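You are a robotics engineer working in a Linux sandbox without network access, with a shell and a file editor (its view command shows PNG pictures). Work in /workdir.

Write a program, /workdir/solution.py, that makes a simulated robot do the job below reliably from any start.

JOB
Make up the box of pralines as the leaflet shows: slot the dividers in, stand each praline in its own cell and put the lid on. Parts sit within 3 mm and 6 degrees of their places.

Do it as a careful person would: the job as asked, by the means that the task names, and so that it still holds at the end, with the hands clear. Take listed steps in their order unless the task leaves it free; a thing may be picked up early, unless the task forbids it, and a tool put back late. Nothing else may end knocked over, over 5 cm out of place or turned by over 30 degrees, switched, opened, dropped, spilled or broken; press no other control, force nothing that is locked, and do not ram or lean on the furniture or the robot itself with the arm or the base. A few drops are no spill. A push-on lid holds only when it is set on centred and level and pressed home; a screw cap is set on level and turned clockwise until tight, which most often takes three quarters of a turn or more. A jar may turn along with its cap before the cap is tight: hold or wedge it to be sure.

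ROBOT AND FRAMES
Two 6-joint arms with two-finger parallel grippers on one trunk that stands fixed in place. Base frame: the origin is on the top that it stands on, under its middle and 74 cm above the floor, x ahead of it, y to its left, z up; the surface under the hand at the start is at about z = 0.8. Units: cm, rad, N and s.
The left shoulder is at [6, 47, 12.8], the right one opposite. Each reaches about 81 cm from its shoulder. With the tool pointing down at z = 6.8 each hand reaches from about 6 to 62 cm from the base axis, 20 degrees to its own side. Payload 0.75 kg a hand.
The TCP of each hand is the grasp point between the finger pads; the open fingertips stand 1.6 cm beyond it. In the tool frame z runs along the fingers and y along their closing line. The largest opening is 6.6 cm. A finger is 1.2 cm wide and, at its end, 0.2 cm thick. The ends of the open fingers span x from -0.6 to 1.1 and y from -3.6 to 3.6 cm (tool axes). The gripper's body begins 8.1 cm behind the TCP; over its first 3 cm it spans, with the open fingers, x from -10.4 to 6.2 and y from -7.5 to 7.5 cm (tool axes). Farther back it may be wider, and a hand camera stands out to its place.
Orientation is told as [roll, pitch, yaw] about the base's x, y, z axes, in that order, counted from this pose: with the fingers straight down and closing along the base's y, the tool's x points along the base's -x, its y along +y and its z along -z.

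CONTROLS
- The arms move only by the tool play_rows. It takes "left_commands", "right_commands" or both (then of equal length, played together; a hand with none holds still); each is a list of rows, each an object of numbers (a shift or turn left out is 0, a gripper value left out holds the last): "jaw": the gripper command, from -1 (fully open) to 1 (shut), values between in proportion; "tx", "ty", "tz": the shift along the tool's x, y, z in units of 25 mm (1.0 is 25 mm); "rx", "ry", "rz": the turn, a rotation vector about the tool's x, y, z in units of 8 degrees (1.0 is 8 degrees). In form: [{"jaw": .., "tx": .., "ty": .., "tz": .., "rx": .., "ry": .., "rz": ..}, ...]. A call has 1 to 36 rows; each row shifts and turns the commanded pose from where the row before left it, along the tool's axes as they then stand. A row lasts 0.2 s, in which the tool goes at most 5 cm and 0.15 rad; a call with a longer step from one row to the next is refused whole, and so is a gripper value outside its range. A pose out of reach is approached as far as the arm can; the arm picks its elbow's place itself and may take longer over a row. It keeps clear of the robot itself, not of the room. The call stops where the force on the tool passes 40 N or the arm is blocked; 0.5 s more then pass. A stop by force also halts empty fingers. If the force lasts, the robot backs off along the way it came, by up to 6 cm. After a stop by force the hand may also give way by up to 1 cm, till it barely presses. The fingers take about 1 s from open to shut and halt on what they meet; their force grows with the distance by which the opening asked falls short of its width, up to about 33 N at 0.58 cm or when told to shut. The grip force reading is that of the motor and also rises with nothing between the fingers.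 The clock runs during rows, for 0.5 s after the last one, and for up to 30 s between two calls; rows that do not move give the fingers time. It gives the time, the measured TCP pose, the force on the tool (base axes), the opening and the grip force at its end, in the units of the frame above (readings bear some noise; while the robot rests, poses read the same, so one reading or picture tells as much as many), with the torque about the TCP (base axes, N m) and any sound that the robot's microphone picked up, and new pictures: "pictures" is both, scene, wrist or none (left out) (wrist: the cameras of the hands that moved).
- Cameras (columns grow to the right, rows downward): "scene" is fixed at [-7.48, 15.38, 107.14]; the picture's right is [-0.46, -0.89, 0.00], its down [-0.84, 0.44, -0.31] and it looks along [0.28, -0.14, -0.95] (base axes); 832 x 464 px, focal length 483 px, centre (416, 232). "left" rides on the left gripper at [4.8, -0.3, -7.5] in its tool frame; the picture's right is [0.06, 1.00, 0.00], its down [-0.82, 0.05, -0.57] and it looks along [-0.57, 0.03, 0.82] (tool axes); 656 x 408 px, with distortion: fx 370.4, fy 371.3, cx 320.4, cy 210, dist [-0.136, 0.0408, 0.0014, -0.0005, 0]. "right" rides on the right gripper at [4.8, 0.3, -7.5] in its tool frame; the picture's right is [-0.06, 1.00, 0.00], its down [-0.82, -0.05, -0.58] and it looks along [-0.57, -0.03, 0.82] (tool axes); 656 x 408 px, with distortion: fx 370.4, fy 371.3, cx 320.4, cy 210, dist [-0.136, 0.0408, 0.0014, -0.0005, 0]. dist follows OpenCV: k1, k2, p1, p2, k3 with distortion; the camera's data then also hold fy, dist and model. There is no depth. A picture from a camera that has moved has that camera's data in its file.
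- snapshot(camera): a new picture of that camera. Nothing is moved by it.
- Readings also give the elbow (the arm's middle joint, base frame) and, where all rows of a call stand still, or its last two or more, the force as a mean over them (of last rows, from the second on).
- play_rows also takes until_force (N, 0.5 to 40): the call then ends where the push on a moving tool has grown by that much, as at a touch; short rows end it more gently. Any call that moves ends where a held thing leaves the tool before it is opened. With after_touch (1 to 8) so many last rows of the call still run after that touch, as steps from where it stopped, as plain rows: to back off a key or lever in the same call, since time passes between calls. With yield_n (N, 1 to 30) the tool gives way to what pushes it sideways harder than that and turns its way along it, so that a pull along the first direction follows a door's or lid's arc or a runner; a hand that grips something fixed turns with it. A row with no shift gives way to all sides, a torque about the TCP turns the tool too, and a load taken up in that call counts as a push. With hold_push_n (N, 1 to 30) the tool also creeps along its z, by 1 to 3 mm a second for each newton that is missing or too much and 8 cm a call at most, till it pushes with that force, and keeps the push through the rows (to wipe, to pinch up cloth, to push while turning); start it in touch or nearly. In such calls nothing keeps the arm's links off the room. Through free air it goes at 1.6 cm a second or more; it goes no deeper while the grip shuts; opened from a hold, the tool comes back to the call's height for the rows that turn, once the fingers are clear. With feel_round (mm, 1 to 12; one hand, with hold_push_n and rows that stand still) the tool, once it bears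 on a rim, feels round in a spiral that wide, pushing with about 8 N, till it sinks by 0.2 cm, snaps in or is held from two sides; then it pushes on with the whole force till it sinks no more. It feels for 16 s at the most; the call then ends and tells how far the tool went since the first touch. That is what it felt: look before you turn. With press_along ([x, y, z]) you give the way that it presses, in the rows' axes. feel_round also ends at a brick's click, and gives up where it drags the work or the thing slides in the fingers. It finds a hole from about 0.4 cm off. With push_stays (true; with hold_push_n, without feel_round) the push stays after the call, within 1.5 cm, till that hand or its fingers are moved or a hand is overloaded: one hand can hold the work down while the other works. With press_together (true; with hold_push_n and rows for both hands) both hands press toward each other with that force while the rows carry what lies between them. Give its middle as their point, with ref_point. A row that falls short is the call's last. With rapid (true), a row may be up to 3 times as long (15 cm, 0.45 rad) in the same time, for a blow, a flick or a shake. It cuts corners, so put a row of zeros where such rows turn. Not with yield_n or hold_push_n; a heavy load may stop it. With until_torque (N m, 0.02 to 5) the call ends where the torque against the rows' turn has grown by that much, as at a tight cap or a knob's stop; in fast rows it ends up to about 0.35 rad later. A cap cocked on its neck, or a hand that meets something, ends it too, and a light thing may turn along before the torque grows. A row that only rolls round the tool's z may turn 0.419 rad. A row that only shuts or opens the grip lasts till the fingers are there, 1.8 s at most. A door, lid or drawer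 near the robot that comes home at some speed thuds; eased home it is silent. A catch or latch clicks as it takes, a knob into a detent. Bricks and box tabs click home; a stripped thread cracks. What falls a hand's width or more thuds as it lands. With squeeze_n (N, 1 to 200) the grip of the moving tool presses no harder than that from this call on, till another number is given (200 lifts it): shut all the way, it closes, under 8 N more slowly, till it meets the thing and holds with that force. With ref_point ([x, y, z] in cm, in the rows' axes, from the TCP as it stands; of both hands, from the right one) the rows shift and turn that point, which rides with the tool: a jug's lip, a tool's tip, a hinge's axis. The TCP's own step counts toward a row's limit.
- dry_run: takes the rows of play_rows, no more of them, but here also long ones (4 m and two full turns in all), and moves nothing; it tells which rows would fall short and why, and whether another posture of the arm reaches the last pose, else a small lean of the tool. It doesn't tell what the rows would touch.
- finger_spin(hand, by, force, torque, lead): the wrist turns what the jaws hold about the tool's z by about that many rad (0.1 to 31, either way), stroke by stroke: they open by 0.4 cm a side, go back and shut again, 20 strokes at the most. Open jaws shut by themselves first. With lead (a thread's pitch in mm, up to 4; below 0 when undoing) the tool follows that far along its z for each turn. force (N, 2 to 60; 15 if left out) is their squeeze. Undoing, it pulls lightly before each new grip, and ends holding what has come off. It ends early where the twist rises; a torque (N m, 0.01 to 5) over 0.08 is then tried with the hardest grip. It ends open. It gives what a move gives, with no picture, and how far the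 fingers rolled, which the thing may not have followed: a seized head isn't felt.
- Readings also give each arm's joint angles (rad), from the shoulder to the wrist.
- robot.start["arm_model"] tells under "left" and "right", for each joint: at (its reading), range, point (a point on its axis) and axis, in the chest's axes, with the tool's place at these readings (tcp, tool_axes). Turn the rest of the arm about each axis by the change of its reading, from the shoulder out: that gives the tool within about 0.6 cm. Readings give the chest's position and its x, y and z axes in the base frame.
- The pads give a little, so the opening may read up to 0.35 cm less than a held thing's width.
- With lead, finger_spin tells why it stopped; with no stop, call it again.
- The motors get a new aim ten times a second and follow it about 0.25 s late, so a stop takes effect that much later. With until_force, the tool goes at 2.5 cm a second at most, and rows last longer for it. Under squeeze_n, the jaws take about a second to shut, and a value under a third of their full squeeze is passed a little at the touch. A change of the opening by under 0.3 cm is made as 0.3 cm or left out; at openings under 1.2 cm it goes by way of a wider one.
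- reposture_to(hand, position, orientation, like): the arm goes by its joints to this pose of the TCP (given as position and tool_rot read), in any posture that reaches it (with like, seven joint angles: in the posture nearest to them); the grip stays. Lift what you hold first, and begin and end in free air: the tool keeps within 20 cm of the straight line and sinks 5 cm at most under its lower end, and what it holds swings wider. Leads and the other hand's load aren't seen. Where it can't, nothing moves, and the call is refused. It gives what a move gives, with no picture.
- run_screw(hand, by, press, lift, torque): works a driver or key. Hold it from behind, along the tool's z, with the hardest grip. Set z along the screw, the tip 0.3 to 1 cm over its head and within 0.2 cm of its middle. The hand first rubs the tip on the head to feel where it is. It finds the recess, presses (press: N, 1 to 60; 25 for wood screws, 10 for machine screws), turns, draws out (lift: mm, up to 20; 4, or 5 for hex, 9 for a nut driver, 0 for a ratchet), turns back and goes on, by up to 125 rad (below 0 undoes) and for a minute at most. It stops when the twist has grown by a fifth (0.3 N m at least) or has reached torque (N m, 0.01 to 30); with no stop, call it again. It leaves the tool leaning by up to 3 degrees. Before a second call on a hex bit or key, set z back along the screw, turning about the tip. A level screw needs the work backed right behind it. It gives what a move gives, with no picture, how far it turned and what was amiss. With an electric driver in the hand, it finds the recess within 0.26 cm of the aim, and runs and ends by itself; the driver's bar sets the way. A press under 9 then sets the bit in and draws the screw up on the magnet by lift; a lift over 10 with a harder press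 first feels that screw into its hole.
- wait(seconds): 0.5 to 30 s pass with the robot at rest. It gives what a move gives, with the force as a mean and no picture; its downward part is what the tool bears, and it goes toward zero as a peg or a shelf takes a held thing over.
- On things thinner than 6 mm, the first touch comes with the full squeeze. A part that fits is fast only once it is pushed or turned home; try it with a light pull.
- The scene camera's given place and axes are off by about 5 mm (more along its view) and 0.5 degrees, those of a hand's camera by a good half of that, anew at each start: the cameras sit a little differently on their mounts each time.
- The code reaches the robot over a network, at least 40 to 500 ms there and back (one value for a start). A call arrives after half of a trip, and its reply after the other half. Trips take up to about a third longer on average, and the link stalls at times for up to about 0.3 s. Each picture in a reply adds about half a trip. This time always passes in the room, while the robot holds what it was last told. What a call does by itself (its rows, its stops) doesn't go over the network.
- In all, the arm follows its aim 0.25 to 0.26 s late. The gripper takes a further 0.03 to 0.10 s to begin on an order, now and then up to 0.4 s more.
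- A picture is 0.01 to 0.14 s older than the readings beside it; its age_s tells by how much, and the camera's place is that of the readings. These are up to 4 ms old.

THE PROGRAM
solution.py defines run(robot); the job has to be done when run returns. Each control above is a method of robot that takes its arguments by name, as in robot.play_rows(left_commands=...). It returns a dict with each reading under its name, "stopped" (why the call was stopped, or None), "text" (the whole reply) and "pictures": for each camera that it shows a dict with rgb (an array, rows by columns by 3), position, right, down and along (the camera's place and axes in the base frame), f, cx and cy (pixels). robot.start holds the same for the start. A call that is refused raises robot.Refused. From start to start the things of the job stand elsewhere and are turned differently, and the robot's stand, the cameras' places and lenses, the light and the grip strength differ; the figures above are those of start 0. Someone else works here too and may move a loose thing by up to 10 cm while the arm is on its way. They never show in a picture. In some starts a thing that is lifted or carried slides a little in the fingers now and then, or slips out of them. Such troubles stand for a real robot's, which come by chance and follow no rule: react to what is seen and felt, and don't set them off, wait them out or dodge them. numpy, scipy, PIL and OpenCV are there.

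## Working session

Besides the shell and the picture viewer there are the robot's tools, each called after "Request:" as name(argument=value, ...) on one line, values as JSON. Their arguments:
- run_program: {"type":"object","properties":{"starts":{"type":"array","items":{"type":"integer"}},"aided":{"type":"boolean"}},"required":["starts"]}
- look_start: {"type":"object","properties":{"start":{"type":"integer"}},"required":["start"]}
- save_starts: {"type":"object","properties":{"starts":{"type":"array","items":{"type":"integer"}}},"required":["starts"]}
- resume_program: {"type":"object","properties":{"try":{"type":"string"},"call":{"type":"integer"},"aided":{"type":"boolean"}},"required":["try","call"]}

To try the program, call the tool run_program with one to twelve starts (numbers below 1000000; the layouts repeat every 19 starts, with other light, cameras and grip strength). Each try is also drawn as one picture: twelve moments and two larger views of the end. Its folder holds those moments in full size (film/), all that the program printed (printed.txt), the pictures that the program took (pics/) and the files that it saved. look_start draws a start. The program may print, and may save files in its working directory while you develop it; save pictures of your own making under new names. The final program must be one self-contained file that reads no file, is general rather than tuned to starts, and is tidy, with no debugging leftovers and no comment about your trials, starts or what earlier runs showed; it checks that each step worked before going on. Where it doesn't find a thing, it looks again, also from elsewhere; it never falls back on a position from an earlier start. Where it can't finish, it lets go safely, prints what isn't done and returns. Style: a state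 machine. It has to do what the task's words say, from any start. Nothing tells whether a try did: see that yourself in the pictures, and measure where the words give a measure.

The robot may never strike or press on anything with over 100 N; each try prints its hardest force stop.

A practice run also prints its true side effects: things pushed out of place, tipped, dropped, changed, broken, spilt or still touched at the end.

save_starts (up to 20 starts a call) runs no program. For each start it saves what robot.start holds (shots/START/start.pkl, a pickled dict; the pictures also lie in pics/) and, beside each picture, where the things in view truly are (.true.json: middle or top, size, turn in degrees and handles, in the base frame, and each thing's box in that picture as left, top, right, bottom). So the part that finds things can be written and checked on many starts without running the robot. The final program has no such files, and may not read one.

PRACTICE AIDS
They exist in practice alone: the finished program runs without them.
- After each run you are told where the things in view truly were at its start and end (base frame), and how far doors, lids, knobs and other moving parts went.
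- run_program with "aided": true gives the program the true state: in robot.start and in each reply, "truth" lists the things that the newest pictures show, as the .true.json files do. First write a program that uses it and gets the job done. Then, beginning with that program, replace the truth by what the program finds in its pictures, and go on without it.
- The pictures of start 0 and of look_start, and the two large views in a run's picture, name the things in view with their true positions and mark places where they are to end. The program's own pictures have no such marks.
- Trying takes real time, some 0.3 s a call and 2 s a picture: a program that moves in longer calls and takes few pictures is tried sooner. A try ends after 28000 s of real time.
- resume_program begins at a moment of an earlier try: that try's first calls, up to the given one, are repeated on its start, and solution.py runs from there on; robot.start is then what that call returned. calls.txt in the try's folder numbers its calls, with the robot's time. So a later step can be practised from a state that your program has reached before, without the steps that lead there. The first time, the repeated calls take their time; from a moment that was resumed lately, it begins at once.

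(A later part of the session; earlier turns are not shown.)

View /workdir/v/sc0.png

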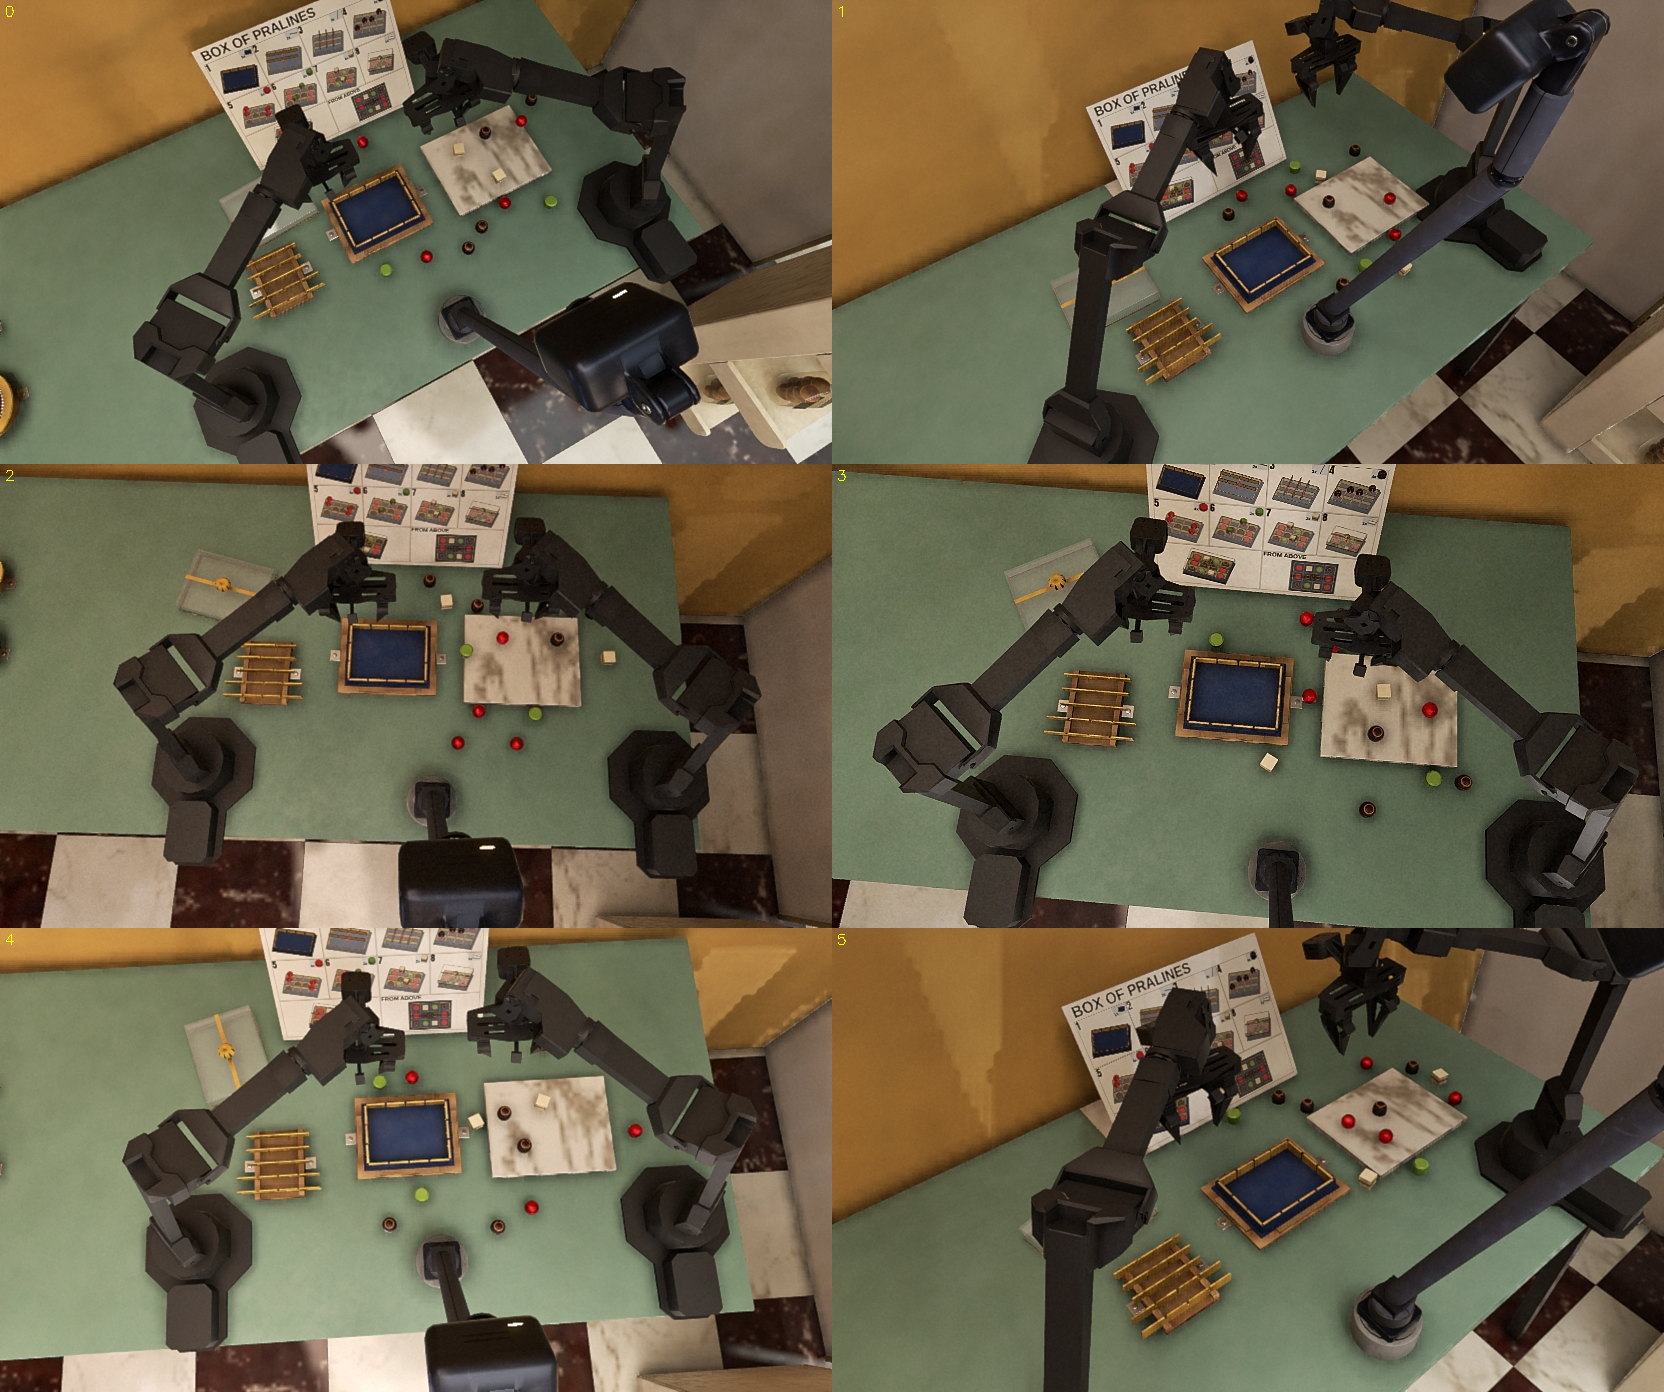

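View /workdir/v/sc1.png

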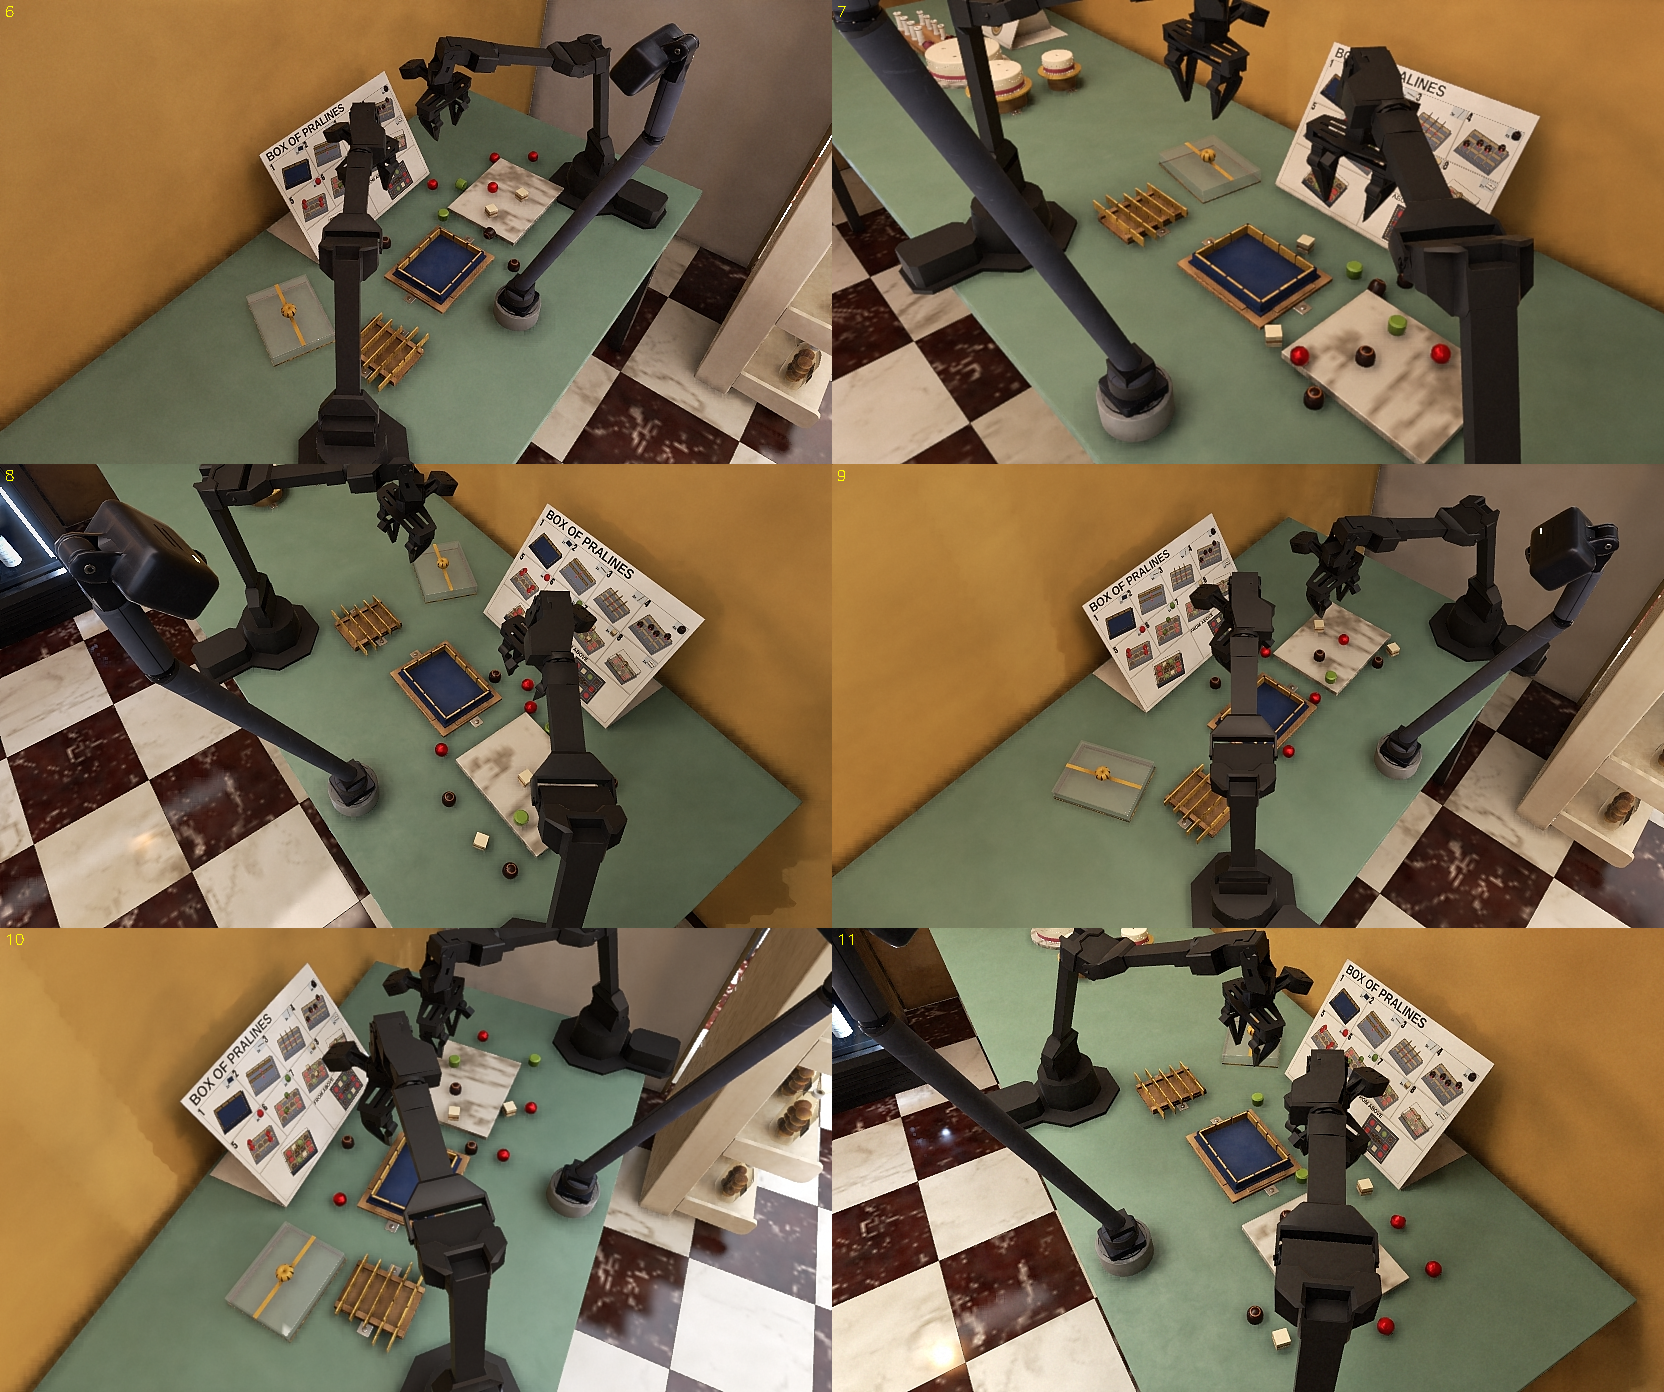

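View /workdir/v/sc2.png

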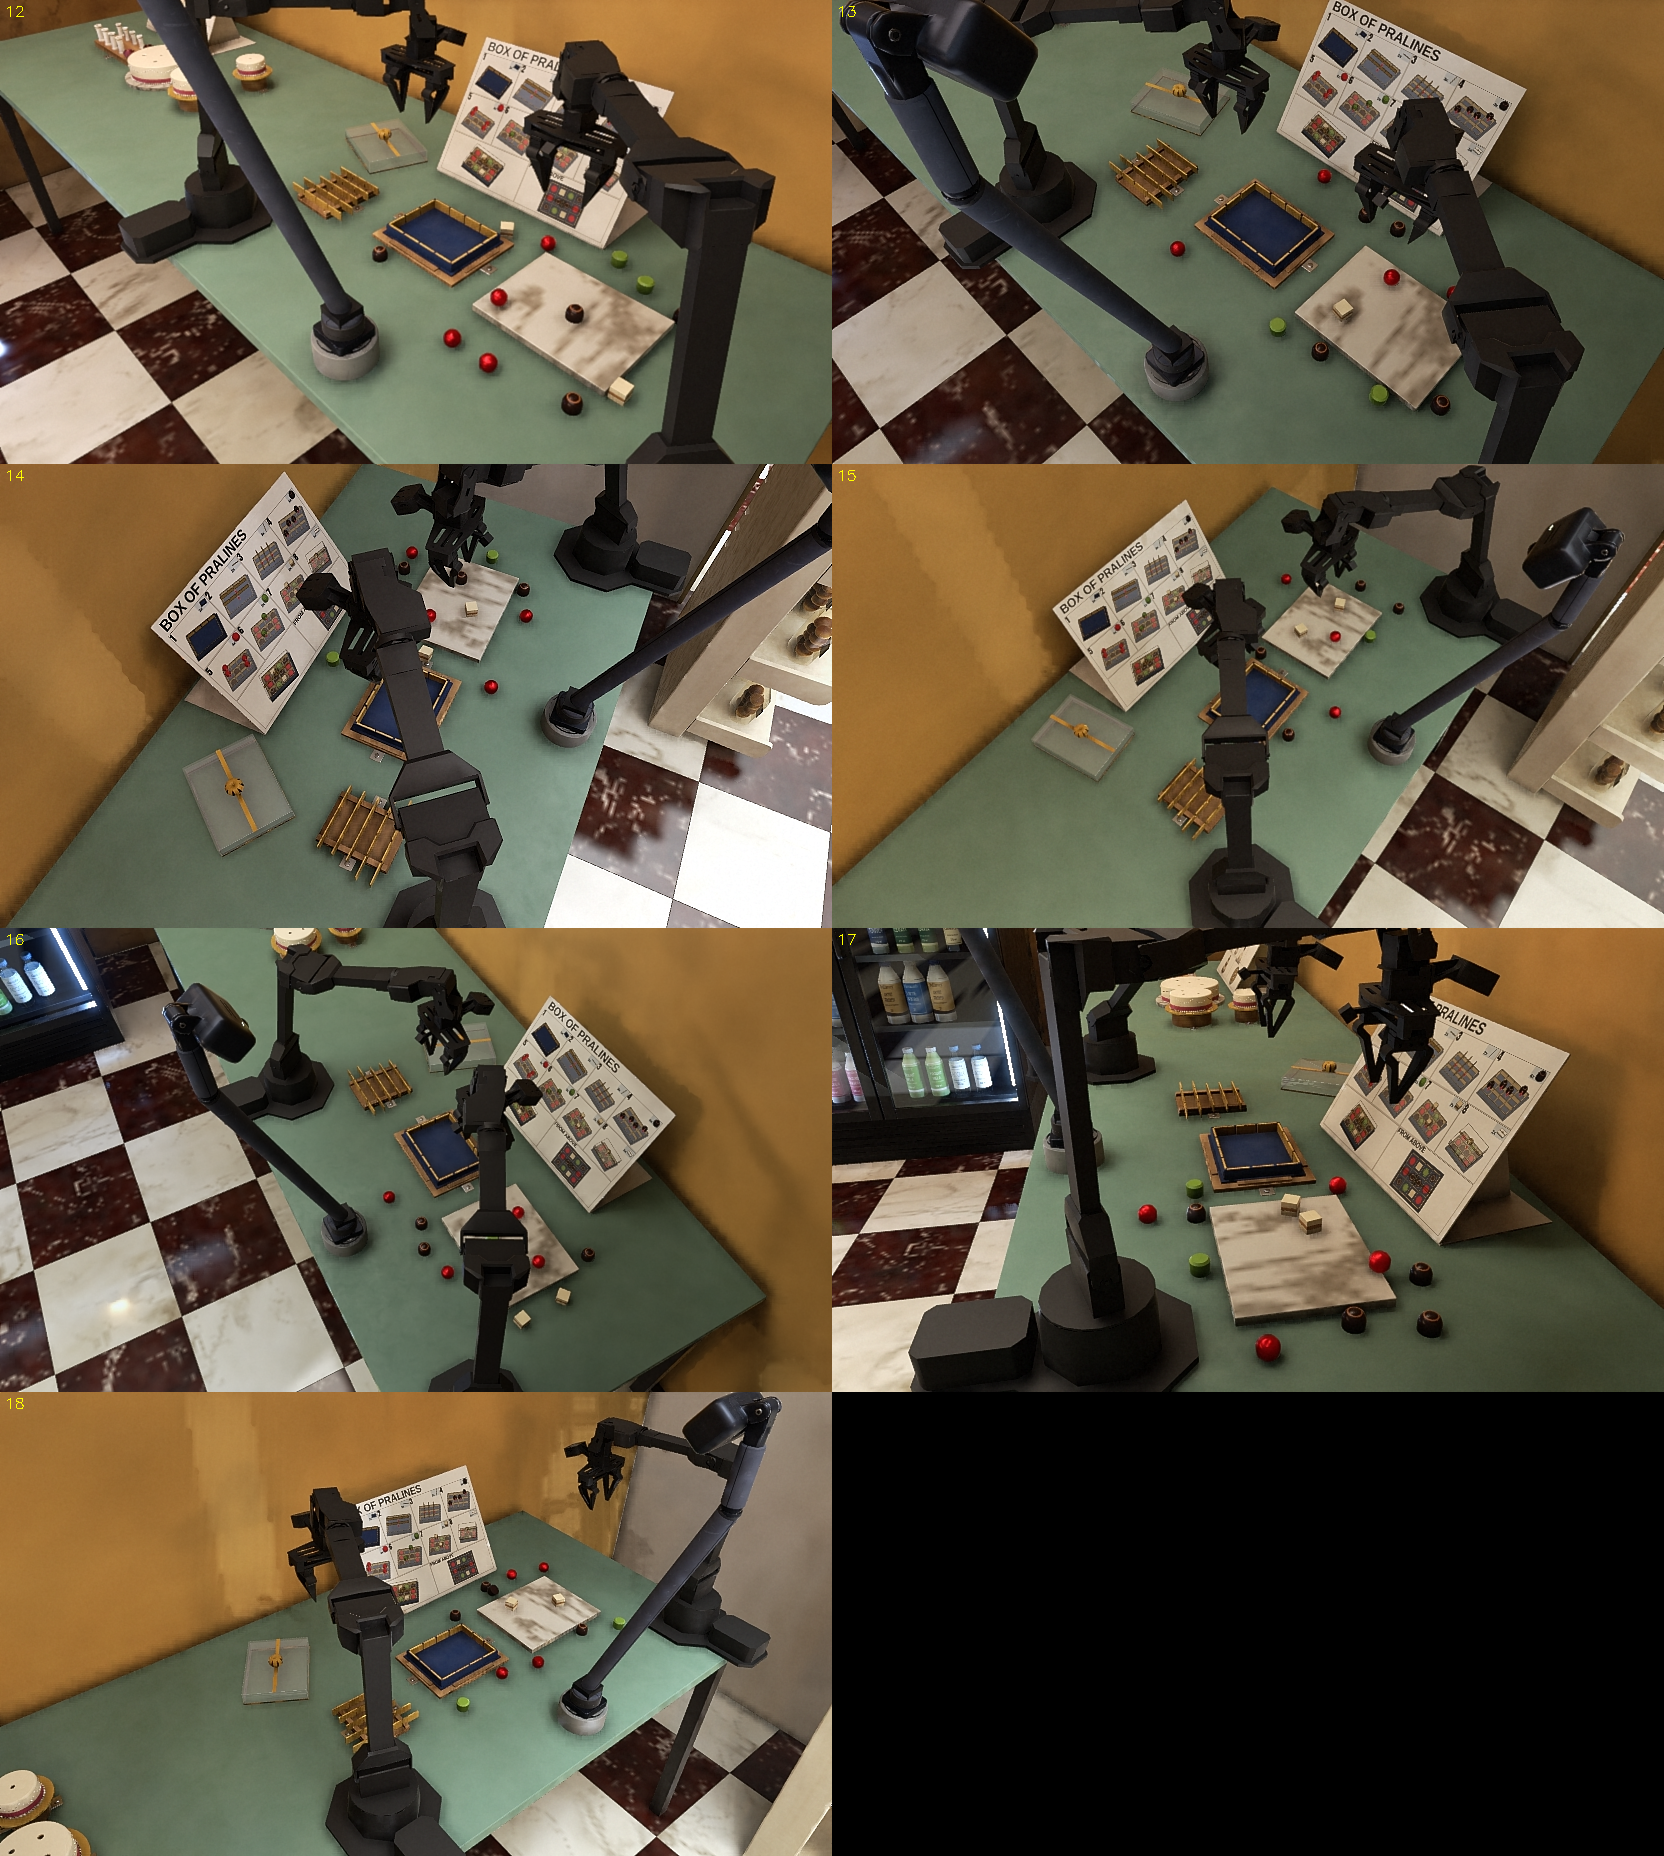

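```bash
cd /workdir; python3 - <<'E'
import json,pickle,glob
import numpy as np
names=set()
for i in range(19):
    th={}
    for c in ['scene','left','right']:
        for t in json.load(open(f'shots/{i}/pics/000_{c}.true.json'))['things']:
            th[(t['name'],tuple(t['centre']))]=t
            names.add(t['name'])
    s=pickle.load(open(f'shots/{i}/start.pkl','rb'))
    print(i,'L',s['left_position'],'R',s['right_position'],'cam',s['pictures']['scene']['position'],s['pictures']['scene']['f'],s['pictures']['left']['f'],s['pictures']['left']['cx'],s['pictures']['left']['cy'],s['pictures']['left']['dist'][:2], 'sh',s['arm_model']['left']['point'][1], s['chest position'])
    print('   div',[(t['name'][0],t['centre'][:2],t['yaw']) for t in th.values() if 'div' in t['name']])
    print('   pra',' '.join('%s(%.0f,%.0f%s)'%(t['name'][0],t['centre'][0],t['centre'][1],'^' if t['centre'][2]>2 else '') for t in th.values() if 'pral' in t['name']))
    print('   oth',[t for t in th.values() if 'pral' not in t['name'] and 'div' not in t['name']])
print(names)
E
```

```text
0 L [32.27, 14.11, 21.78] R [32.8, -12.72, 25.12] cam [ -7.48  15.38 107.14] 483.4 370.4 320.4 210.0 [-0.136   0.0408] sh [6.0, 47.0, 0.0] [0.02, 0.01, 12.81]
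   div [('l', [20.9, 31.0], -90.0), ('l', [23.7, 31.0], -90.0), ('s', [26.5, 31.0], -90.0), ('s', [29.3, 31.0], -90.0), ('s', [32.1, 31.0], -90.0)]
   pra d(14,-10) d(36,-27^) d(40,-42) d(16,-15) c(19,-22) c(49,0) c(16,-0) c(35,-36^) p(17,9) p(14,-32) l(25,-24^)
   oth []
1 L [28.65, 2.97, 26.3] R [33.84, -24.4, 25.68] cam [-30.91  40.83  92.07] 516.9 370.4 320.4 210.0 [-0.136   0.0408] sh [6.0, 47.0, 0.0] [0.01, 0.0, 12.8]
   div [('l', [10.9, 26.0], -90.0), ('l', [13.7, 26.0], -90.0), ('s', [16.5, 26.0], -90.0), ('s', [19.3, 26.0], -90.0), ('s', [22.1, 26.0], -90.0)]
   pra d(36,-1) d(6,-10) d(25,-22^) d(35,-40) c(17,-34^) c(39,-7) c(9,-28) c(34,-18) p(39,-23) p(7,-17) l(2,-23)
   oth []
2 L [32.08, 14.52, 21.74] R [32.57, -13.5, 23.91] cam [ -8.35   4.63 119.05] 572.3 370.4 320.4 210.0 [-0.136   0.0408] sh [6.0, 47.0, 0.0] [-0.0, 0.01, 12.8]
   div [('l', [20.9, 36.0], -90.0), ('l', [23.7, 36.0], -90.0), ('s', [26.5, 36.0], -90.0), ('s', [29.3, 36.0], -90.0), ('s', [32.1, 36.0], -90.0)]
   pra d(49,1) d(43,-35) d(43,-9) d(36,-27^) c(35,-15^) c(19,-10) c(12,-5) c(12,-18) p(32,-7^) p(19,-22) l(44,-2)
   oth []
3 L [34.73, 23.26, 24.82] R [33.93, -9.27, 21.68] cam [ -1.16   4.62 116.74] 637.4 370.4 320.4 210.0 [-0.136   0.0408] sh [6.0, 47.0, 0.0] [0.0, -0.02, 12.79]
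   div [('l', [20.9, 36.0], -90.0), ('l', [23.7, 36.0], -90.0), ('s', [26.5, 36.0], -90.0), ('s', [29.3, 36.0], -90.0), ('s', [32.1, 36.0], -90.0)]
   pra d(18,-33) d(26,-16^) d(12,-16) d(49,-9) c(48,-2) c(32,-4) c(42,-8) c(31,-26^) p(42,15) p(18,-27) l(19,3)
   oth []
4 L [32.81, 12.72, 21.71] R [32.95, -12.52, 25.52] cam [ -6.75   6.36 120.16] 601.7 370.4 320.4 210.0 [-0.136   0.0408] sh [6.0, 47.0, 0.0] [-0.0, 0.02, 12.8]
   div [('l', [15.9, 31.0], -90.0), ('l', [18.7, 31.0], -90.0), ('s', [21.5, 31.0], -90.0), ('s', [24.3, 31.0], -90.0), ('s', [27.1, 31.0], -90.0)]
   pra d(8,10) d(29,-15^) d(6,-12) d(22,-18^) c(44,-25) c(38,3) c(24,-42) c(10,-19) p(13,3) p(37,10) l(28,-9)
   oth []
5 L [34.36, 7.85, 21.68] R [29.34, -19.58, 27.96] cam [-23.43  45.07  86.27] 632.1 370.4 320.4 210.0 [-0.136   0.0408] sh [6.0, 47.0, 0.0] [-0.0, -0.0, 12.8]
   div [('l', [20.9, 21.0], -90.0), ('l', [23.7, 21.0], -90.0), ('s', [26.5, 21.0], -90.0), ('s', [29.3, 21.0], -90.0), ('s', [32.1, 21.0], -90.0)]
   pra d(33,-34^) d(49,-22) d(39,-50) d(44,-24) c(46,-44) c(26,-49) c(27,-29^) c(34,-26^) p(18,-29) p(50,-10) l(33,-52)
   oth []
6 L [34.65, 6.44, 21.67] R [31.83, -15.2, 27.31] cam [-34.32  80.04 114.53] 637.4 370.4 320.4 210.0 [-0.136   0.0408] sh [6.0, 47.0, 0.0] [0.0, -0.02, 12.81]
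   div [('l', [10.9, 26.0], -90.0), ('l', [13.7, 26.0], -90.0), ('s', [16.5, 26.0], -90.0), ('s', [19.3, 26.0], -90.0), ('s', [22.1, 26.0], -90.0)]
   pra d(36,2) d(7,-11) d(17,-15) c(24,-48) c(32,-41) c(39,-21) c(25,-29^) p(30,-14) p(33,-26) l(18,-31^) l(21,-21^)
   oth []
7 L [29.2, 19.96, 29.08] R [34.73, -5.91, 21.64] cam [-25.77 -49.83  72.5 ] 637.4 370.4 320.4 210.0 [-0.136   0.0408] sh [6.0, 47.0, 0.0] [-0.01, 0.01, 12.79]
   div [('l', [20.9, 36.0], -90.0), ('l', [23.7, 36.0], -90.0), ('s', [26.5, 36.0], -90.0), ('s', [29.3, 36.0], -90.0), ('s', [32.1, 36.0], -90.0)]
   pra d(43,-8) d(29,-16^) d(19,-15) d(48,-9) c(49,-17) c(45,-27) c(22,-10^) c(37,-23^) p(43,-2) p(37,-15^) l(42,8)
   oth []
8 L [33.51, 29.42, 26.64] R [34.22, -8.35, 21.67] cam [-12.61 -39.5   99.  ] 507.4 370.4 320.4 210.0 [-0.136   0.0408] sh [6.0, 47.0, 0.0] [0.02, -0.0, 12.8]
   div [('l', [20.9, 36.0], -90.0), ('l', [23.7, 36.0], -90.0), ('s', [26.5, 36.0], -90.0), ('s', [29.3, 36.0], -90.0), ('s', [32.1, 36.0], -90.0)]
   pra d(44,-29) d(42,5) d(15,-30) d(15,-12) c(46,-1) c(35,-22^) c(20,-3) c(43,-6) p(42,-13) p(23,-24^) l(30,-19^)
   oth []
9 L [29.45, 19.6, 30.89] R [27.43, -8.65, 27.2] cam [-22.19  80.32 124.35] 637.4 370.4 320.4 210.0 [-0.136   0.0408] sh [6.0, 47.0, 0.0] [0.0, 0.02, 12.8]
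   div [('l', [20.9, 36.0], -90.0), ('l', [23.7, 36.0], -90.0), ('s', [26.5, 36.0], -90.0), ('s', [29.3, 36.0], -90.0), ('s', [32.1, 36.0], -90.0)]
   pra d(46,10) d(43,-29) d(19,-22) d(31,-13^) c(20,14) c(43,-6) c(24,-2) c(29,-21^) p(25,-9^) p(50,-6) l(37,-21^)
   oth []
10 L [32.13, 14.61, 25.62] R [33.93, -9.69, 21.66] cam [ 7.44 64.09 95.96] 527.8 370.4 320.4 210.0 [-0.136   0.0408] sh [6.0, 47.0, 0.0] [-0.02, -0.01, 12.79]
   div [('l', [20.9, 36.0], -90.0), ('l', [23.7, 36.0], -90.0), ('s', [26.5, 36.0], -90.0), ('s', [29.3, 36.0], -90.0), ('s', [32.1, 36.0], -90.0)]
   pra d(23,-3) d(49,7) d(48,-3) d(32,-16^) c(43,21) c(16,-4) c(15,-19) c(33,-37) p(36,-24^) p(18,-34) l(19,-16)
   oth []
11 L [33.36, 11.39, 25.74] R [31.89, -15.0, 21.73] cam [ -8.19 -57.78  89.  ] 549.8 370.4 320.4 210.0 [-0.136   0.0408] sh [6.0, 47.0, 0.0] [-0.01, 0.0, 12.78]
   div [('l', [20.9, 36.0], -90.0), ('l', [23.7, 36.0], -90.0), ('s', [26.5, 36.0], -90.0), ('s', [29.3, 36.0], -90.0), ('s', [32.1, 36.0], -90.0)]
   pra d(43,6) d(29,-10^) d(14,-23) d(30,-23^) c(50,4) c(32,-36) c(47,-21) c(46,-32) p(42,22) p(38,-2) l(47,-11)
   oth []
12 L [35.53, 21.89, 21.76] R [32.44, -13.74, 21.76] cam [-37.5  -54.54  70.26] 616.8 370.4 320.4 210.0 [-0.136   0.0408] sh [6.0, 47.0, 0.0] [-0.01, -0.01, 12.8]
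   div [('l', [20.9, 36.0], -90.0), ('l', [23.7, 36.0], -90.0), ('s', [26.5, 36.0], -90.0), ('s', [29.3, 36.0], -90.0), ('s', [32.1, 36.0], -90.0)]
   pra d(16,-29) d(19,14) d(44,-32) d(30,-20^) c(24,-9^) c(44,-5) c(13,-9) c(14,-16) p(49,-17) p(46,-24) l(41,3)
   oth []
13 L [30.46, 17.95, 25.31] R [32.52, -13.59, 21.72] cam [-24.4  -39.18  93.56] 623.6 370.4 320.4 210.0 [-0.136   0.0408] sh [6.0, 47.0, 0.0] [0.01, 0.0, 12.81]
   div [('l', [20.9, 36.0], -90.0), ('l', [23.7, 36.0], -90.0), ('s', [26.5, 36.0], -90.0), ('s', [29.3, 36.0], -90.0), ('s', [32.1, 36.0], -90.0)]
   pra d(47,-2) d(49,-8) d(24,-34) d(19,-14) c(16,18) c(49,10) c(38,-15^) c(43,-24) p(19,-26) p(17,-6) l(26,-13^)
   oth []
14 L [29.7, 19.14, 30.19] R [28.07, -6.34, 25.5] cam [  5.12  61.62 102.52] 579.3 370.4 320.4 210.0 [-0.136   0.0408] sh [6.0, 47.0, 0.0] [-0.01, 0.01, 12.82]
   div [('l', [20.9, 36.0], -90.0), ('l', [23.7, 36.0], -90.0), ('s', [26.5, 36.0], -90.0), ('s', [29.3, 36.0], -90.0), ('s', [32.1, 36.0], -90.0)]
   pra d(19,-29) d(49,-9) d(46,-24) d(33,-25^) c(47,-29) c(35,-12^) c(16,-2) c(16,-22) p(49,6) p(29,-35) l(27,-17^)
   oth []
15 L [31.44, 16.11, 25.68] R [26.87, -10.33, 27.48] cam [-15.61  73.24 128.31] 637.4 370.4 320.4 210.0 [-0.136   0.0408] sh [6.0, 47.0, 0.0] [-0.01, -0.0, 12.79]
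   div [('l', [20.9, 36.0], -90.0), ('l', [23.7, 36.0], -90.0), ('s', [26.5, 36.0], -90.0), ('s', [29.3, 36.0], -90.0), ('s', [32.1, 36.0], -90.0)]
   pra d(20,12) d(18,-36) d(38,-3) d(30,-36) c(14,1) c(47,-26) c(49,-0) c(26,-17^) p(20,-23) p(47,-8) l(31,-26^)
   oth []
16 L [31.94, 15.04, 27.67] R [27.42, -8.99, 27.48] cam [-18.21 -67.67 126.11] 637.4 370.4 320.4 210.0 [-0.136   0.0408] sh [6.0, 47.0, 0.0] [-0.0, -0.01, 12.8]
   div [('l', [20.9, 36.0], -90.0), ('l', [23.7, 36.0], -90.0), ('s', [26.5, 36.0], -90.0), ('s', [29.3, 36.0], -90.0), ('s', [32.1, 36.0], -90.0)]
   pra d(16,-5) d(45,-29) d(14,-11) c(34,-26^) c(13,4) c(16,-19) c(37,-14^) p(46,15) p(28,-17^) l(24,-35) l(34,-35)
   oth []
17 L [35.12, 2.84, 21.58] R [41.33, -36.28, 25.62] cam [  12.32 -103.95   52.41] 637.4 370.4 320.4 210.0 [-0.136   0.0408] sh [6.0, 47.0, 0.0] [-0.01, -0.02, 12.79]
   div [('l', [20.9, 21.0], -90.0), ('l', [23.7, 21.0], -90.0), ('s', [26.5, 21.0], -90.0), ('s', [29.3, 21.0], -90.0), ('s', [32.1, 21.0], -90.0)]
   pra d(19,-22) d(35,-49) d(43,-51) d(46,-42) c(12,-21) c(42,-18) c(24,-52) c(41,-40^) p(18,-35) p(20,-15) l(34,-30^)
   oth []
18 L [40.31, 35.64, 26.46] R [39.51, -46.94, 20.31] cam [-53.31  85.49 102.85] 637.4 370.4 320.4 210.0 [-0.136   0.0408] sh [6.0, 47.0, 0.0] [-0.02, 0.01, 12.83]
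   div [('l', [20.9, 36.0], -90.0), ('l', [23.7, 36.0], -90.0), ('s', [26.5, 36.0], -90.0), ('s', [29.3, 36.0], -90.0), ('s', [32.1, 36.0], -90.0)]
   pra d(44,-15) d(19,-22) d(48,-16) d(43,-1) c(47,-25) c(44,-35) c(17,-4) c(20,4) p(18,18) p(15,-31) l(30,-25^)
   oth []
{'dark praline', 'cherry praline', 'short divider', 'pistachio praline', 'long divider', 'layered praline'}
```

```bash
cd /workdir; cat > tools/lib0.py <<'E'
import numpy as np, pickle, json
from scipy.spatial.transform import Rotation as Rot
R0=np.diag([-1.,1,-1])
def rpy(r,p,y): return Rot.from_euler('xyz',[r,p,y]).as_matrix()@R0
def to_rpy(R): return Rot.from_matrix(R@R0).as_euler('xyz')
def rows_between(p0,Ra,p1,Rb,step=2.5,turn=0.12):
    rv=Rot.from_matrix(Ra.T@Rb).as_rotvec()
    n=int(max(1,np.ceil(np.linalg.norm(p1-p0)/step),np.ceil(np.linalg.norm(rv)/turn)))
    rows=[];R=Ra.copy()
    for i in range(n):
        t=R.T@((p1-p0)/n)/2.5; r=rv/n/np.radians(8)
        rows.append(dict(tx=t[0],ty=t[1],tz=t[2],rx=r[0],ry=r[1],rz=r[2]))
        R=R@Rot.from_rotvec(rv/n).as_matrix()
    return [{k:float(v) for k,v in r.items()} for r in rows]
class Arm:
    def __init__(s,robot,name):
        s.robot=robot;s.name=name;s.read(robot.start);s.cp=s.p.copy();s.cR=s.R.copy()
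    def read(s,r):
        s.last=r
        s.p=np.array(r[s.name+'_position']);s.R=rpy(*r[s.name+'_tool_rot'])
    def play(s,rows,**k):
        r=s.robot.play_rows(**{s.name+'_commands':rows},**k);s.read(r);return r
    def go(s,p,R=None,step=2.5,hold=0,**k):
        p=np.array(p,float);R=s.cR if R is None else R
        rows=rows_between(s.cp,s.cR,p,R,step)+[{}]*hold
        while len(rows)>36:
            s.play(rows[:36]);rows=rows[36:]
        r=s.play(rows,**k);s.cp=p;s.cR=R
        s.rep('go');return r
    def rep(s,tag):
        r=s.last
        print(tag,s.name,'t',r['clock'],'cmd',s.cp.round(2),'err',(s.p-s.cp).round(2),'rot',np.degrees(Rot.from_matrix(s.R@s.cR.T).as_rotvec()).round(2),'F',r[s.name+'_wrist_force'],'open',r[s.name+'_opening'],r[s.name+'_grip_force'],'stop',r['stopped'])
E
cat tools/lib0.py > solution.py; cat >> solution.py <<'E'
def run(robot):
    L=Arm(robot,'left');Rr=Arm(robot,'right')
    log=[]
    def snap(c,tag):
        r=robot.snapshot(camera=c); log.append((tag,c,r)); return r
    for i in range(3):
        r=L.play([{}]);L.rep('zero')
    print(r['text']); print(r.keys())
    Rr.go([30,-30,25],rpy(0,0,0))
    r=snap('right','slab'); print(r['text'],r.keys())
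    L.go([30,8,18],rpy(0,0,0)); snap('left','box0')
    L.go([24,8,16],rpy(0,0,0)); snap('left','box1')
    L.go([24,8,10],rpy(0,0,0)); snap('left','box2')
    L.go([24,8,7],rpy(0,0,0)); snap('left','box3')
    L.go([30,8,14],rpy(0,0.5,0)); snap('left','box4')
    L.go([30,8,12],rpy(0,0,-np.pi/2)); snap('left','box5')
    L.go([18,31,12],rpy(0,0,0)); snap('left','rack0')
    L.go([18,31,7],rpy(0,0,0)); snap('left','rack1')
    L.go([26,31,9],rpy(0,0,-np.pi/2)); snap('left','rack2')
    L.go([26,31,9],rpy(0,0,np.pi/2)); snap('left','rack3')
    L.go([40,31,14],rpy(0,0,0)); snap('left','lid0')
    L.go([40,31,8],rpy(0,0,0)); snap('left','lid1')
    snap('scene','sc')
    L.go([42,8,24],rpy(0,-0.35,0)); snap('left','leaf0')
    L.go([46,12,26],rpy(0,-0.35,0)); snap('left','leaf1')
    L.go([46,0,26],rpy(0,-0.35,0)); snap('left','leaf2')
    L.go([44,0,14],rpy(0,-0.35,0)); snap('left','leaf3')
    L.go([44,14,14],rpy(0,-0.35,0)); snap('left','leaf4')
    pickle.dump(log,open('log.pkl','wb'))
E
```

```text
(no output)
```

Request:
run_program(starts=[0], aided=true)

```text
start 0: the program ran to its end; ended at 45 s after 40 calls; force stops 0; side effects: none; picture: runs/003_start0/film.png
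truly, at the start (base frame, cm): long divider middle [20.9, 31.0, 1.7], turned -90.0 degrees; long divider middle [23.7, 31.0, 1.7], turned -90.0 degrees; short divider middle [26.5, 31.0, 1.7], turned -90.0 degrees; short divider middle [29.3, 31.0, 1.7], turned -90.0 degrees; short divider middle [32.1, 31.0, 1.7], turned -90.0 degrees; dark praline middle [13.5, -9.5, 1.2], turned 8.0 degrees; dark praline middle [36.5, -27.0, 2.6], turned -129.0 degrees; dark praline middle [39.9, -42.5, 1.2], turned -64.0 degrees; dark praline middle [16.5, -14.7, 1.2], turned -20.0 degrees; cherry praline middle [19.0, -22.3, 1.3], turned -70.0 degrees; cherry praline middle [48.6, 0.2, 1.3], turned -151.0 degrees; cherry praline middle [16.0, -0.1, 1.3], turned 27.0 degrees; cherry praline middle [35.2, -36.3, 2.7], turned 89.0 degrees; pistachio praline middle [17.4, 9.4, 1.2], turned -39.0 degrees; pistachio praline middle [14.3, -31.7, 1.2], turned 60.0 degrees; layered praline middle [25.1, -23.9, 2.6], turned -87.0 degrees
truly, at the end (base frame, cm): long divider middle [20.9, 31.0, 1.7], turned -90.0 degrees; long divider middle [23.7, 31.0, 1.7], turned -90.0 degrees; short divider middle [26.5, 31.0, 1.7], turned -90.0 degrees; short divider middle [29.3, 31.0, 1.7], turned -90.0 degrees; short divider middle [32.1, 31.0, 1.7], turned -90.0 degrees; dark praline middle [13.5, -9.5, 1.2], turned 8.0 degrees; dark praline middle [36.5, -27.0, 2.6], turned -129.0 degrees; dark praline middle [39.9, -42.5, 1.2], turned -64.0 degrees; dark praline middle [16.5, -14.7, 1.2], turned -20.0 degrees; cherry praline middle [19.0, -22.3, 1.3], turned -70.0 degrees; cherry praline middle [48.6, 0.2, 1.3], turned -151.0 degrees; cherry praline middle [16.0, -0.1, 1.3], turned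 27.0 degrees; cherry praline middle [35.2, -36.3, 2.7], turned 89.0 degrees; pistachio praline middle [17.4, 9.4, 1.2], turned -39.0 degrees; pistachio praline middle [14.3, -31.7, 1.2], turned 60.0 degrees; layered praline middle [25.1, -23.9, 2.6], turned -87.0 degrees
', 'right_torque', 'right_opening', 'right_grip_force', 'right_joint angles', 'right_elbow', "left joints allow a turn about the tool's z of", 'chest position', 'chest axes', 'truth', 'pictures'])
go right t 4.6 cmd [ 30. -30.  25.] err [-0.03  0.08 -0.02] rot [0.11 0.34 0.11] F [8.0, 6.1, 6.1] open 6.59 0.0 stop None
taken dict_keys(['stopped', 'text', 'taken', 'truth', 'pictures'])
go left t 6.5 cmd [30.  8. 18.] err [-0.11  0.42  0.1 ] rot [ 0.23  0.11 -0.29] F [-6.3, 10.1, -3.3] open 6.59 0.1 stop None
go left t 7.8 cmd [24.  8. 16.] err [ 0.15  0.   -0.54] rot [ 0.8   0.28 -0.35] F [7.5, -14.5, 3.0] open 6.59 0.0 stop None
go left t 9.2 cmd [24.  8. 10.] err [ 0.12 -0.14  0.6 ] rot [-0.52 -0.29 -0.12] F [0.3, -0.8, 4.2] open 6.59 0.1 stop None
go left t 10.4 cmd [24.  8.  7.] err [ 0.11 -0.2   0.5 ] rot [-0.57 -0.29 -0.12] F [1.7, -1.0, 4.2] open 6.59 0.0 stop None
go left t 12.1 cmd [30.  8. 14.] err [-0.02 -0.01  0.03] rot [ 0.25 -0.57  0.21] F [-9.7, 11.4, -3.0] open 6.59 0.1 stop None
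go left t 15.7 cmd [30.  8. 12.] err [ 0.08 -0.12 -0.76] rot [1.09 0.64 0.62] F [9.5, -14.3, -0.1] open 6.59 0.0 stop None
go left t 19.5 cmd [18. 31. 12.] err [ 0.12 -0.26  0.01] rot [-0.57 -0.29 -0.12] F [6.0, -7.2, 0.7] open 6.59 0.1 stop None
go left t 20.6 cmd [18. 31.  7.] err [ 0.03 -0.09  0.33] rot [-0.8  -0.52  0.11] F [0.5, -0.9, 4.3] open 6.59 0.1 stop None
go left t 24.2 cmd [26. 31.  9.] err [-0.27 -0.03 -0.03] rot [-0.29 -0.12  0.28] F [-6.1, 3.9, -2.3] open 6.59 0.0 stop None
go left t 30.4 cmd [26. 31.  9.] err [-0.13 -0.01 -0.08] rot [-0.4  -0.11  0.01] F [-0.3, 0.6, 1.3] open 6.59 0.0 stop None
go left t 33.9 cmd [40. 31. 14.] err [-0.31  0.05 -0.11] rot [-0.29  0.17  0.17] F [-10.0, 4.9, -2.8] open 6.59 0.1 stop None
go left t 35.3 cmd [40. 31.  8.] err [ 0.16 -0.14  0.4 ] rot [-0.52 -0.17  0.17] F [1.5, -1.0, 5.3] open 6.59 0.1 stop None
go left t 38.7 cmd [42.  8. 24.] err [-0.14 -0.1   0.02] rot [-0.11  0.4  -0.15] F [-9.8, 11.7, -6.8] open 6.59 0.0 stop None
go left t 40.1 cmd [46. 12. 26.] err [-0.01 -0.13 -0.39] rot [0.22 0.46 0.19] F [-8.1, 8.9, -7.4] open 6.59 0.2 stop None
go left t 41.3 cmd [46.  0. 26.] err [-0.23  7.77  0.13] rot [-0.11  0.46 -0.15] F [-4.4, 5.4, -2.8] open 6.59 0.0 stop None
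go left t 43.1 cmd [44.  0. 14.] err [-0.15  7.88 -1.25] rot [ 0.92  1.14 -0.08] F [13.1, -16.2, 1.9] open 6.59 0.0 stop None
go left t 45.1 cmd [44. 14. 14.] err [-0.11  7.9  -0.7 ] rot [0.32 0.86 0.12] F [10.7, -9.8, 0.7] open 6.59 0.1 stop None
```

```bash
cd /workdir; ls runs/003_start0 runs/003_start0/pics; head -c 3500 runs/003_start0/printed.txt; cat runs/003_start0/calls.txt | cut -c1-200 | tail -15
```

```text
runs/003_start0:
calls.txt
film
film.png
log.pkl
pics
printed.txt
solution.py

runs/003_start0/pics:
000_left.json
000_left.png
000_right.json
000_right.png
000_scene.json
000_scene.png
005_right.json
005_right.png
008_left.json
008_left.png
010_left.json
010_left.png
012_left.json
012_left.png
014_left.json
014_left.png
017_left.json
017_left.png
019_left.json
019_left.png
022_left.json
022_left.png
024_left.json
024_left.png
026_left.json
026_left.png
029_left.json
029_left.png
031_left.json
031_left.png
033_left.json
033_left.png
035_scene.json
035_scene.png
037_left.json
037_left.png
039_left.json
039_left.png
042_left.json
042_left.png
044_left.json
044_left.png
046_left.json
046_left.png
zero left t 0.8 cmd [32.27 14.11 21.78] err [0. 0. 0.] rot [0. 0. 0.] F [-1.2, 1.6, -0.2] open 6.59 0.1 stop None
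zero left t 1.6 cmd [32.27 14.11 21.78] err [0. 0. 0.] rot [0. 0. 0.] F [-1.4, 1.4, -0.8] open 6.59 0.0 stop None
zero left t 2.4 cmd [32.27 14.11 21.78] err [0. 0. 0.] rot [0. 0. 0.] F [-1.2, 0.8, -1.0] open 6.59 0.1 stop None
clock: 2.4
left_position: [32.27, 14.11, 21.78]
left_tool_rot: [0.013, 0.009, -0.005]
left_wrist_force: [-1.2, 0.8, -1.0]
left_mean force: [-1.28, 0.62, -0.17]
left_torque: [0.08, -0.04, 0.02]
left_opening: 6.59
left_grip_force: 0.1
left_joint angles: [0.897, 0.222, 0.0, 1.316, 0.0, 1.62, 0.892]
left_elbow: [13.7, 37.3, 40.79]
right_position: [32.75, -12.72, 25.1]
right_tool_rot: [-0.014, 0.018, 0.007]
right_wrist_force: [-5.7, -8.0, -6.7]
right_mean force: [-6.29, -7.85, -6.31]
right_torque: [0.18, -0.26, 0.0]
right_opening: 6.59
right_grip_force: 0.1
right_joint angles: [0.906, 0.293, 0.0, 1.101, 0.005, 1.77, 0.899]
right_elbow: [14.91, -35.72, 39.79]
left joints allow a turn about the tool's z of: [3.84, -2.094]
chest position: [0.02, 0.01, 12.81]
chest axes: [[1.0, 0.0, 0.0], [0.0, 1.0, 0.0], [0.0, 0.0, 1.0]]
dict_keys(['stopped', 'text', 'clock', 'left_position', 'left_tool_rot', 'left_wrist_force', 'left_mean force', 'left_torque', 'left_opening', 'left_grip_force', 'left_joint angles', 'left_elbow', 'right_position', 'right_tool_rot', 'right_wrist_force', 'right_mean force', 'right_torque', 'right_opening', 'right_grip_force', 'right_joint angles', 'right_elbow', "left joints allow a turn about the tool's z of", 'chest position', 'chest axes', 'truth', 'pictures'])
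go right t 4.6 cmd [ 30. -30.  25.] err [-0.03  0.08 -0.02] rot [0.11 0.34 0.11] F [8.0, 6.1, 6.1] open 6.59 0.0 stop None
taken dict_keys(['stopped', 'text', 'taken', 'truth', 'pictures'])
go left t 6.5 cmd [30.  8. 18.] err [-0.11  0.42  0.1 ] rot [ 0.23  0.11 -0.29] F [-6.3, 10.1, -3.3] open 6.59 0.1 stop None
go left t 7.8 cmd [24.  8. 16.] err [ 0.15  0.   -0.54] rot [ 0.8   0.28 -0.35] F [7.5, -14.5, 3.0] open 6.59 0.0 stop None
go left t 9.2 cmd [24.  8. 10.] err [ 0.12 -0.14  0.6 ] rot [-0.52 -0.29 -0.12] F [0.3, -0.8, 4.2] open 6.59 0.1 stop None
go left t 10.4 cmd [24.  8.  7.] err [ 0.11 -0.2   0.5 ] rot [-0.57 -0.29 -0.12] F [1.7, -1.0, 4.2] open 6.59 0.0 stop None
go left t 12.1 cmd [30.  8. 14.] err [-0.02 -0.01  0.03] rot [ 0.25 -0.57  0.21] F [-9.7, 11.4, -3.0] open 6.59 0.1 stop None
go left t 15.7 cmd [30.  8. 12.] err [ 0.08 -0.12 -0.76] rot [1.09 0.64 0.62] F [9.5, -14.3, -0.1] open 6.59 0.0 stop None
go left t 19.5 cmd [18. 31. 12.] err [ 0.12 -0.26  0.01] rot [-0.57 -0.29 -0.12] F [6.0, -7.2, 0.7] open 6.59 0.1 stop None
go left t 20.6 cmd [18. 31.  7.] err [ 0.03 -0.09  0.33] rot [-0.8  -0.52  0.11] F [0.5, -0.9, 4.3] open 6.59 0.1 stop None
go left t 24.2 cmd [26. 31.  9.] err [-0.27 -0.03 -0.03] rot [-0.29 -0.12  0.28] F [-6.1, 3.9, -2.3] open 6.59 0.0 stop None
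go left t 30.4 cmd [26. 31.  9.] err [-0.13 -0.01 -0.08] rot [-0.4  -0.11  0.01] F [-0.3, 0.6, 1.3] open 6.59 0.0 stop None
go left t 33.9 cmd [40. 31. 14.] err [-0.31  0.05 -0.11] rot [-0.29  0.17  0.17] F [-10.0, 4.9, -2.8] open 6.59 0.1 stop None
go left t 35.3 cmd [40. 31.  8.] err [ 0.16 -0.14  0.4 ] rot [-0.52 -0.17  0.17] F [1.5, -1.0, 5.3] open 6.59 0.1 stop None
go left t 38.7 cmd [42.  8. 24.] err [-0.14 -0.1   0.02] rot [-0.11  0.4  -0.15] F [-9.8, 11.7, -6.8] open 6.59 0.0 stop None
go left t 40.1 cmd [46. 12. 26.] err [-0.01 -0.13 -0.39] 26 33.9 s play_rows
27 34.0 s snapshot
28 35.3 s play_rows
29 35.4 s snapshot
30 35.6 s snapshot
31 38.7 s play_rows
32 38.8 s snapshot
33 40.1 s play_rows
34 40.2 s snapshot
35 41.3 s play_rows
36 41.4 s snapshot
37 43.1 s play_rows
38 43.2 s snapshot
39 45.1 s play_rows
40 45.2 s snapshot
```

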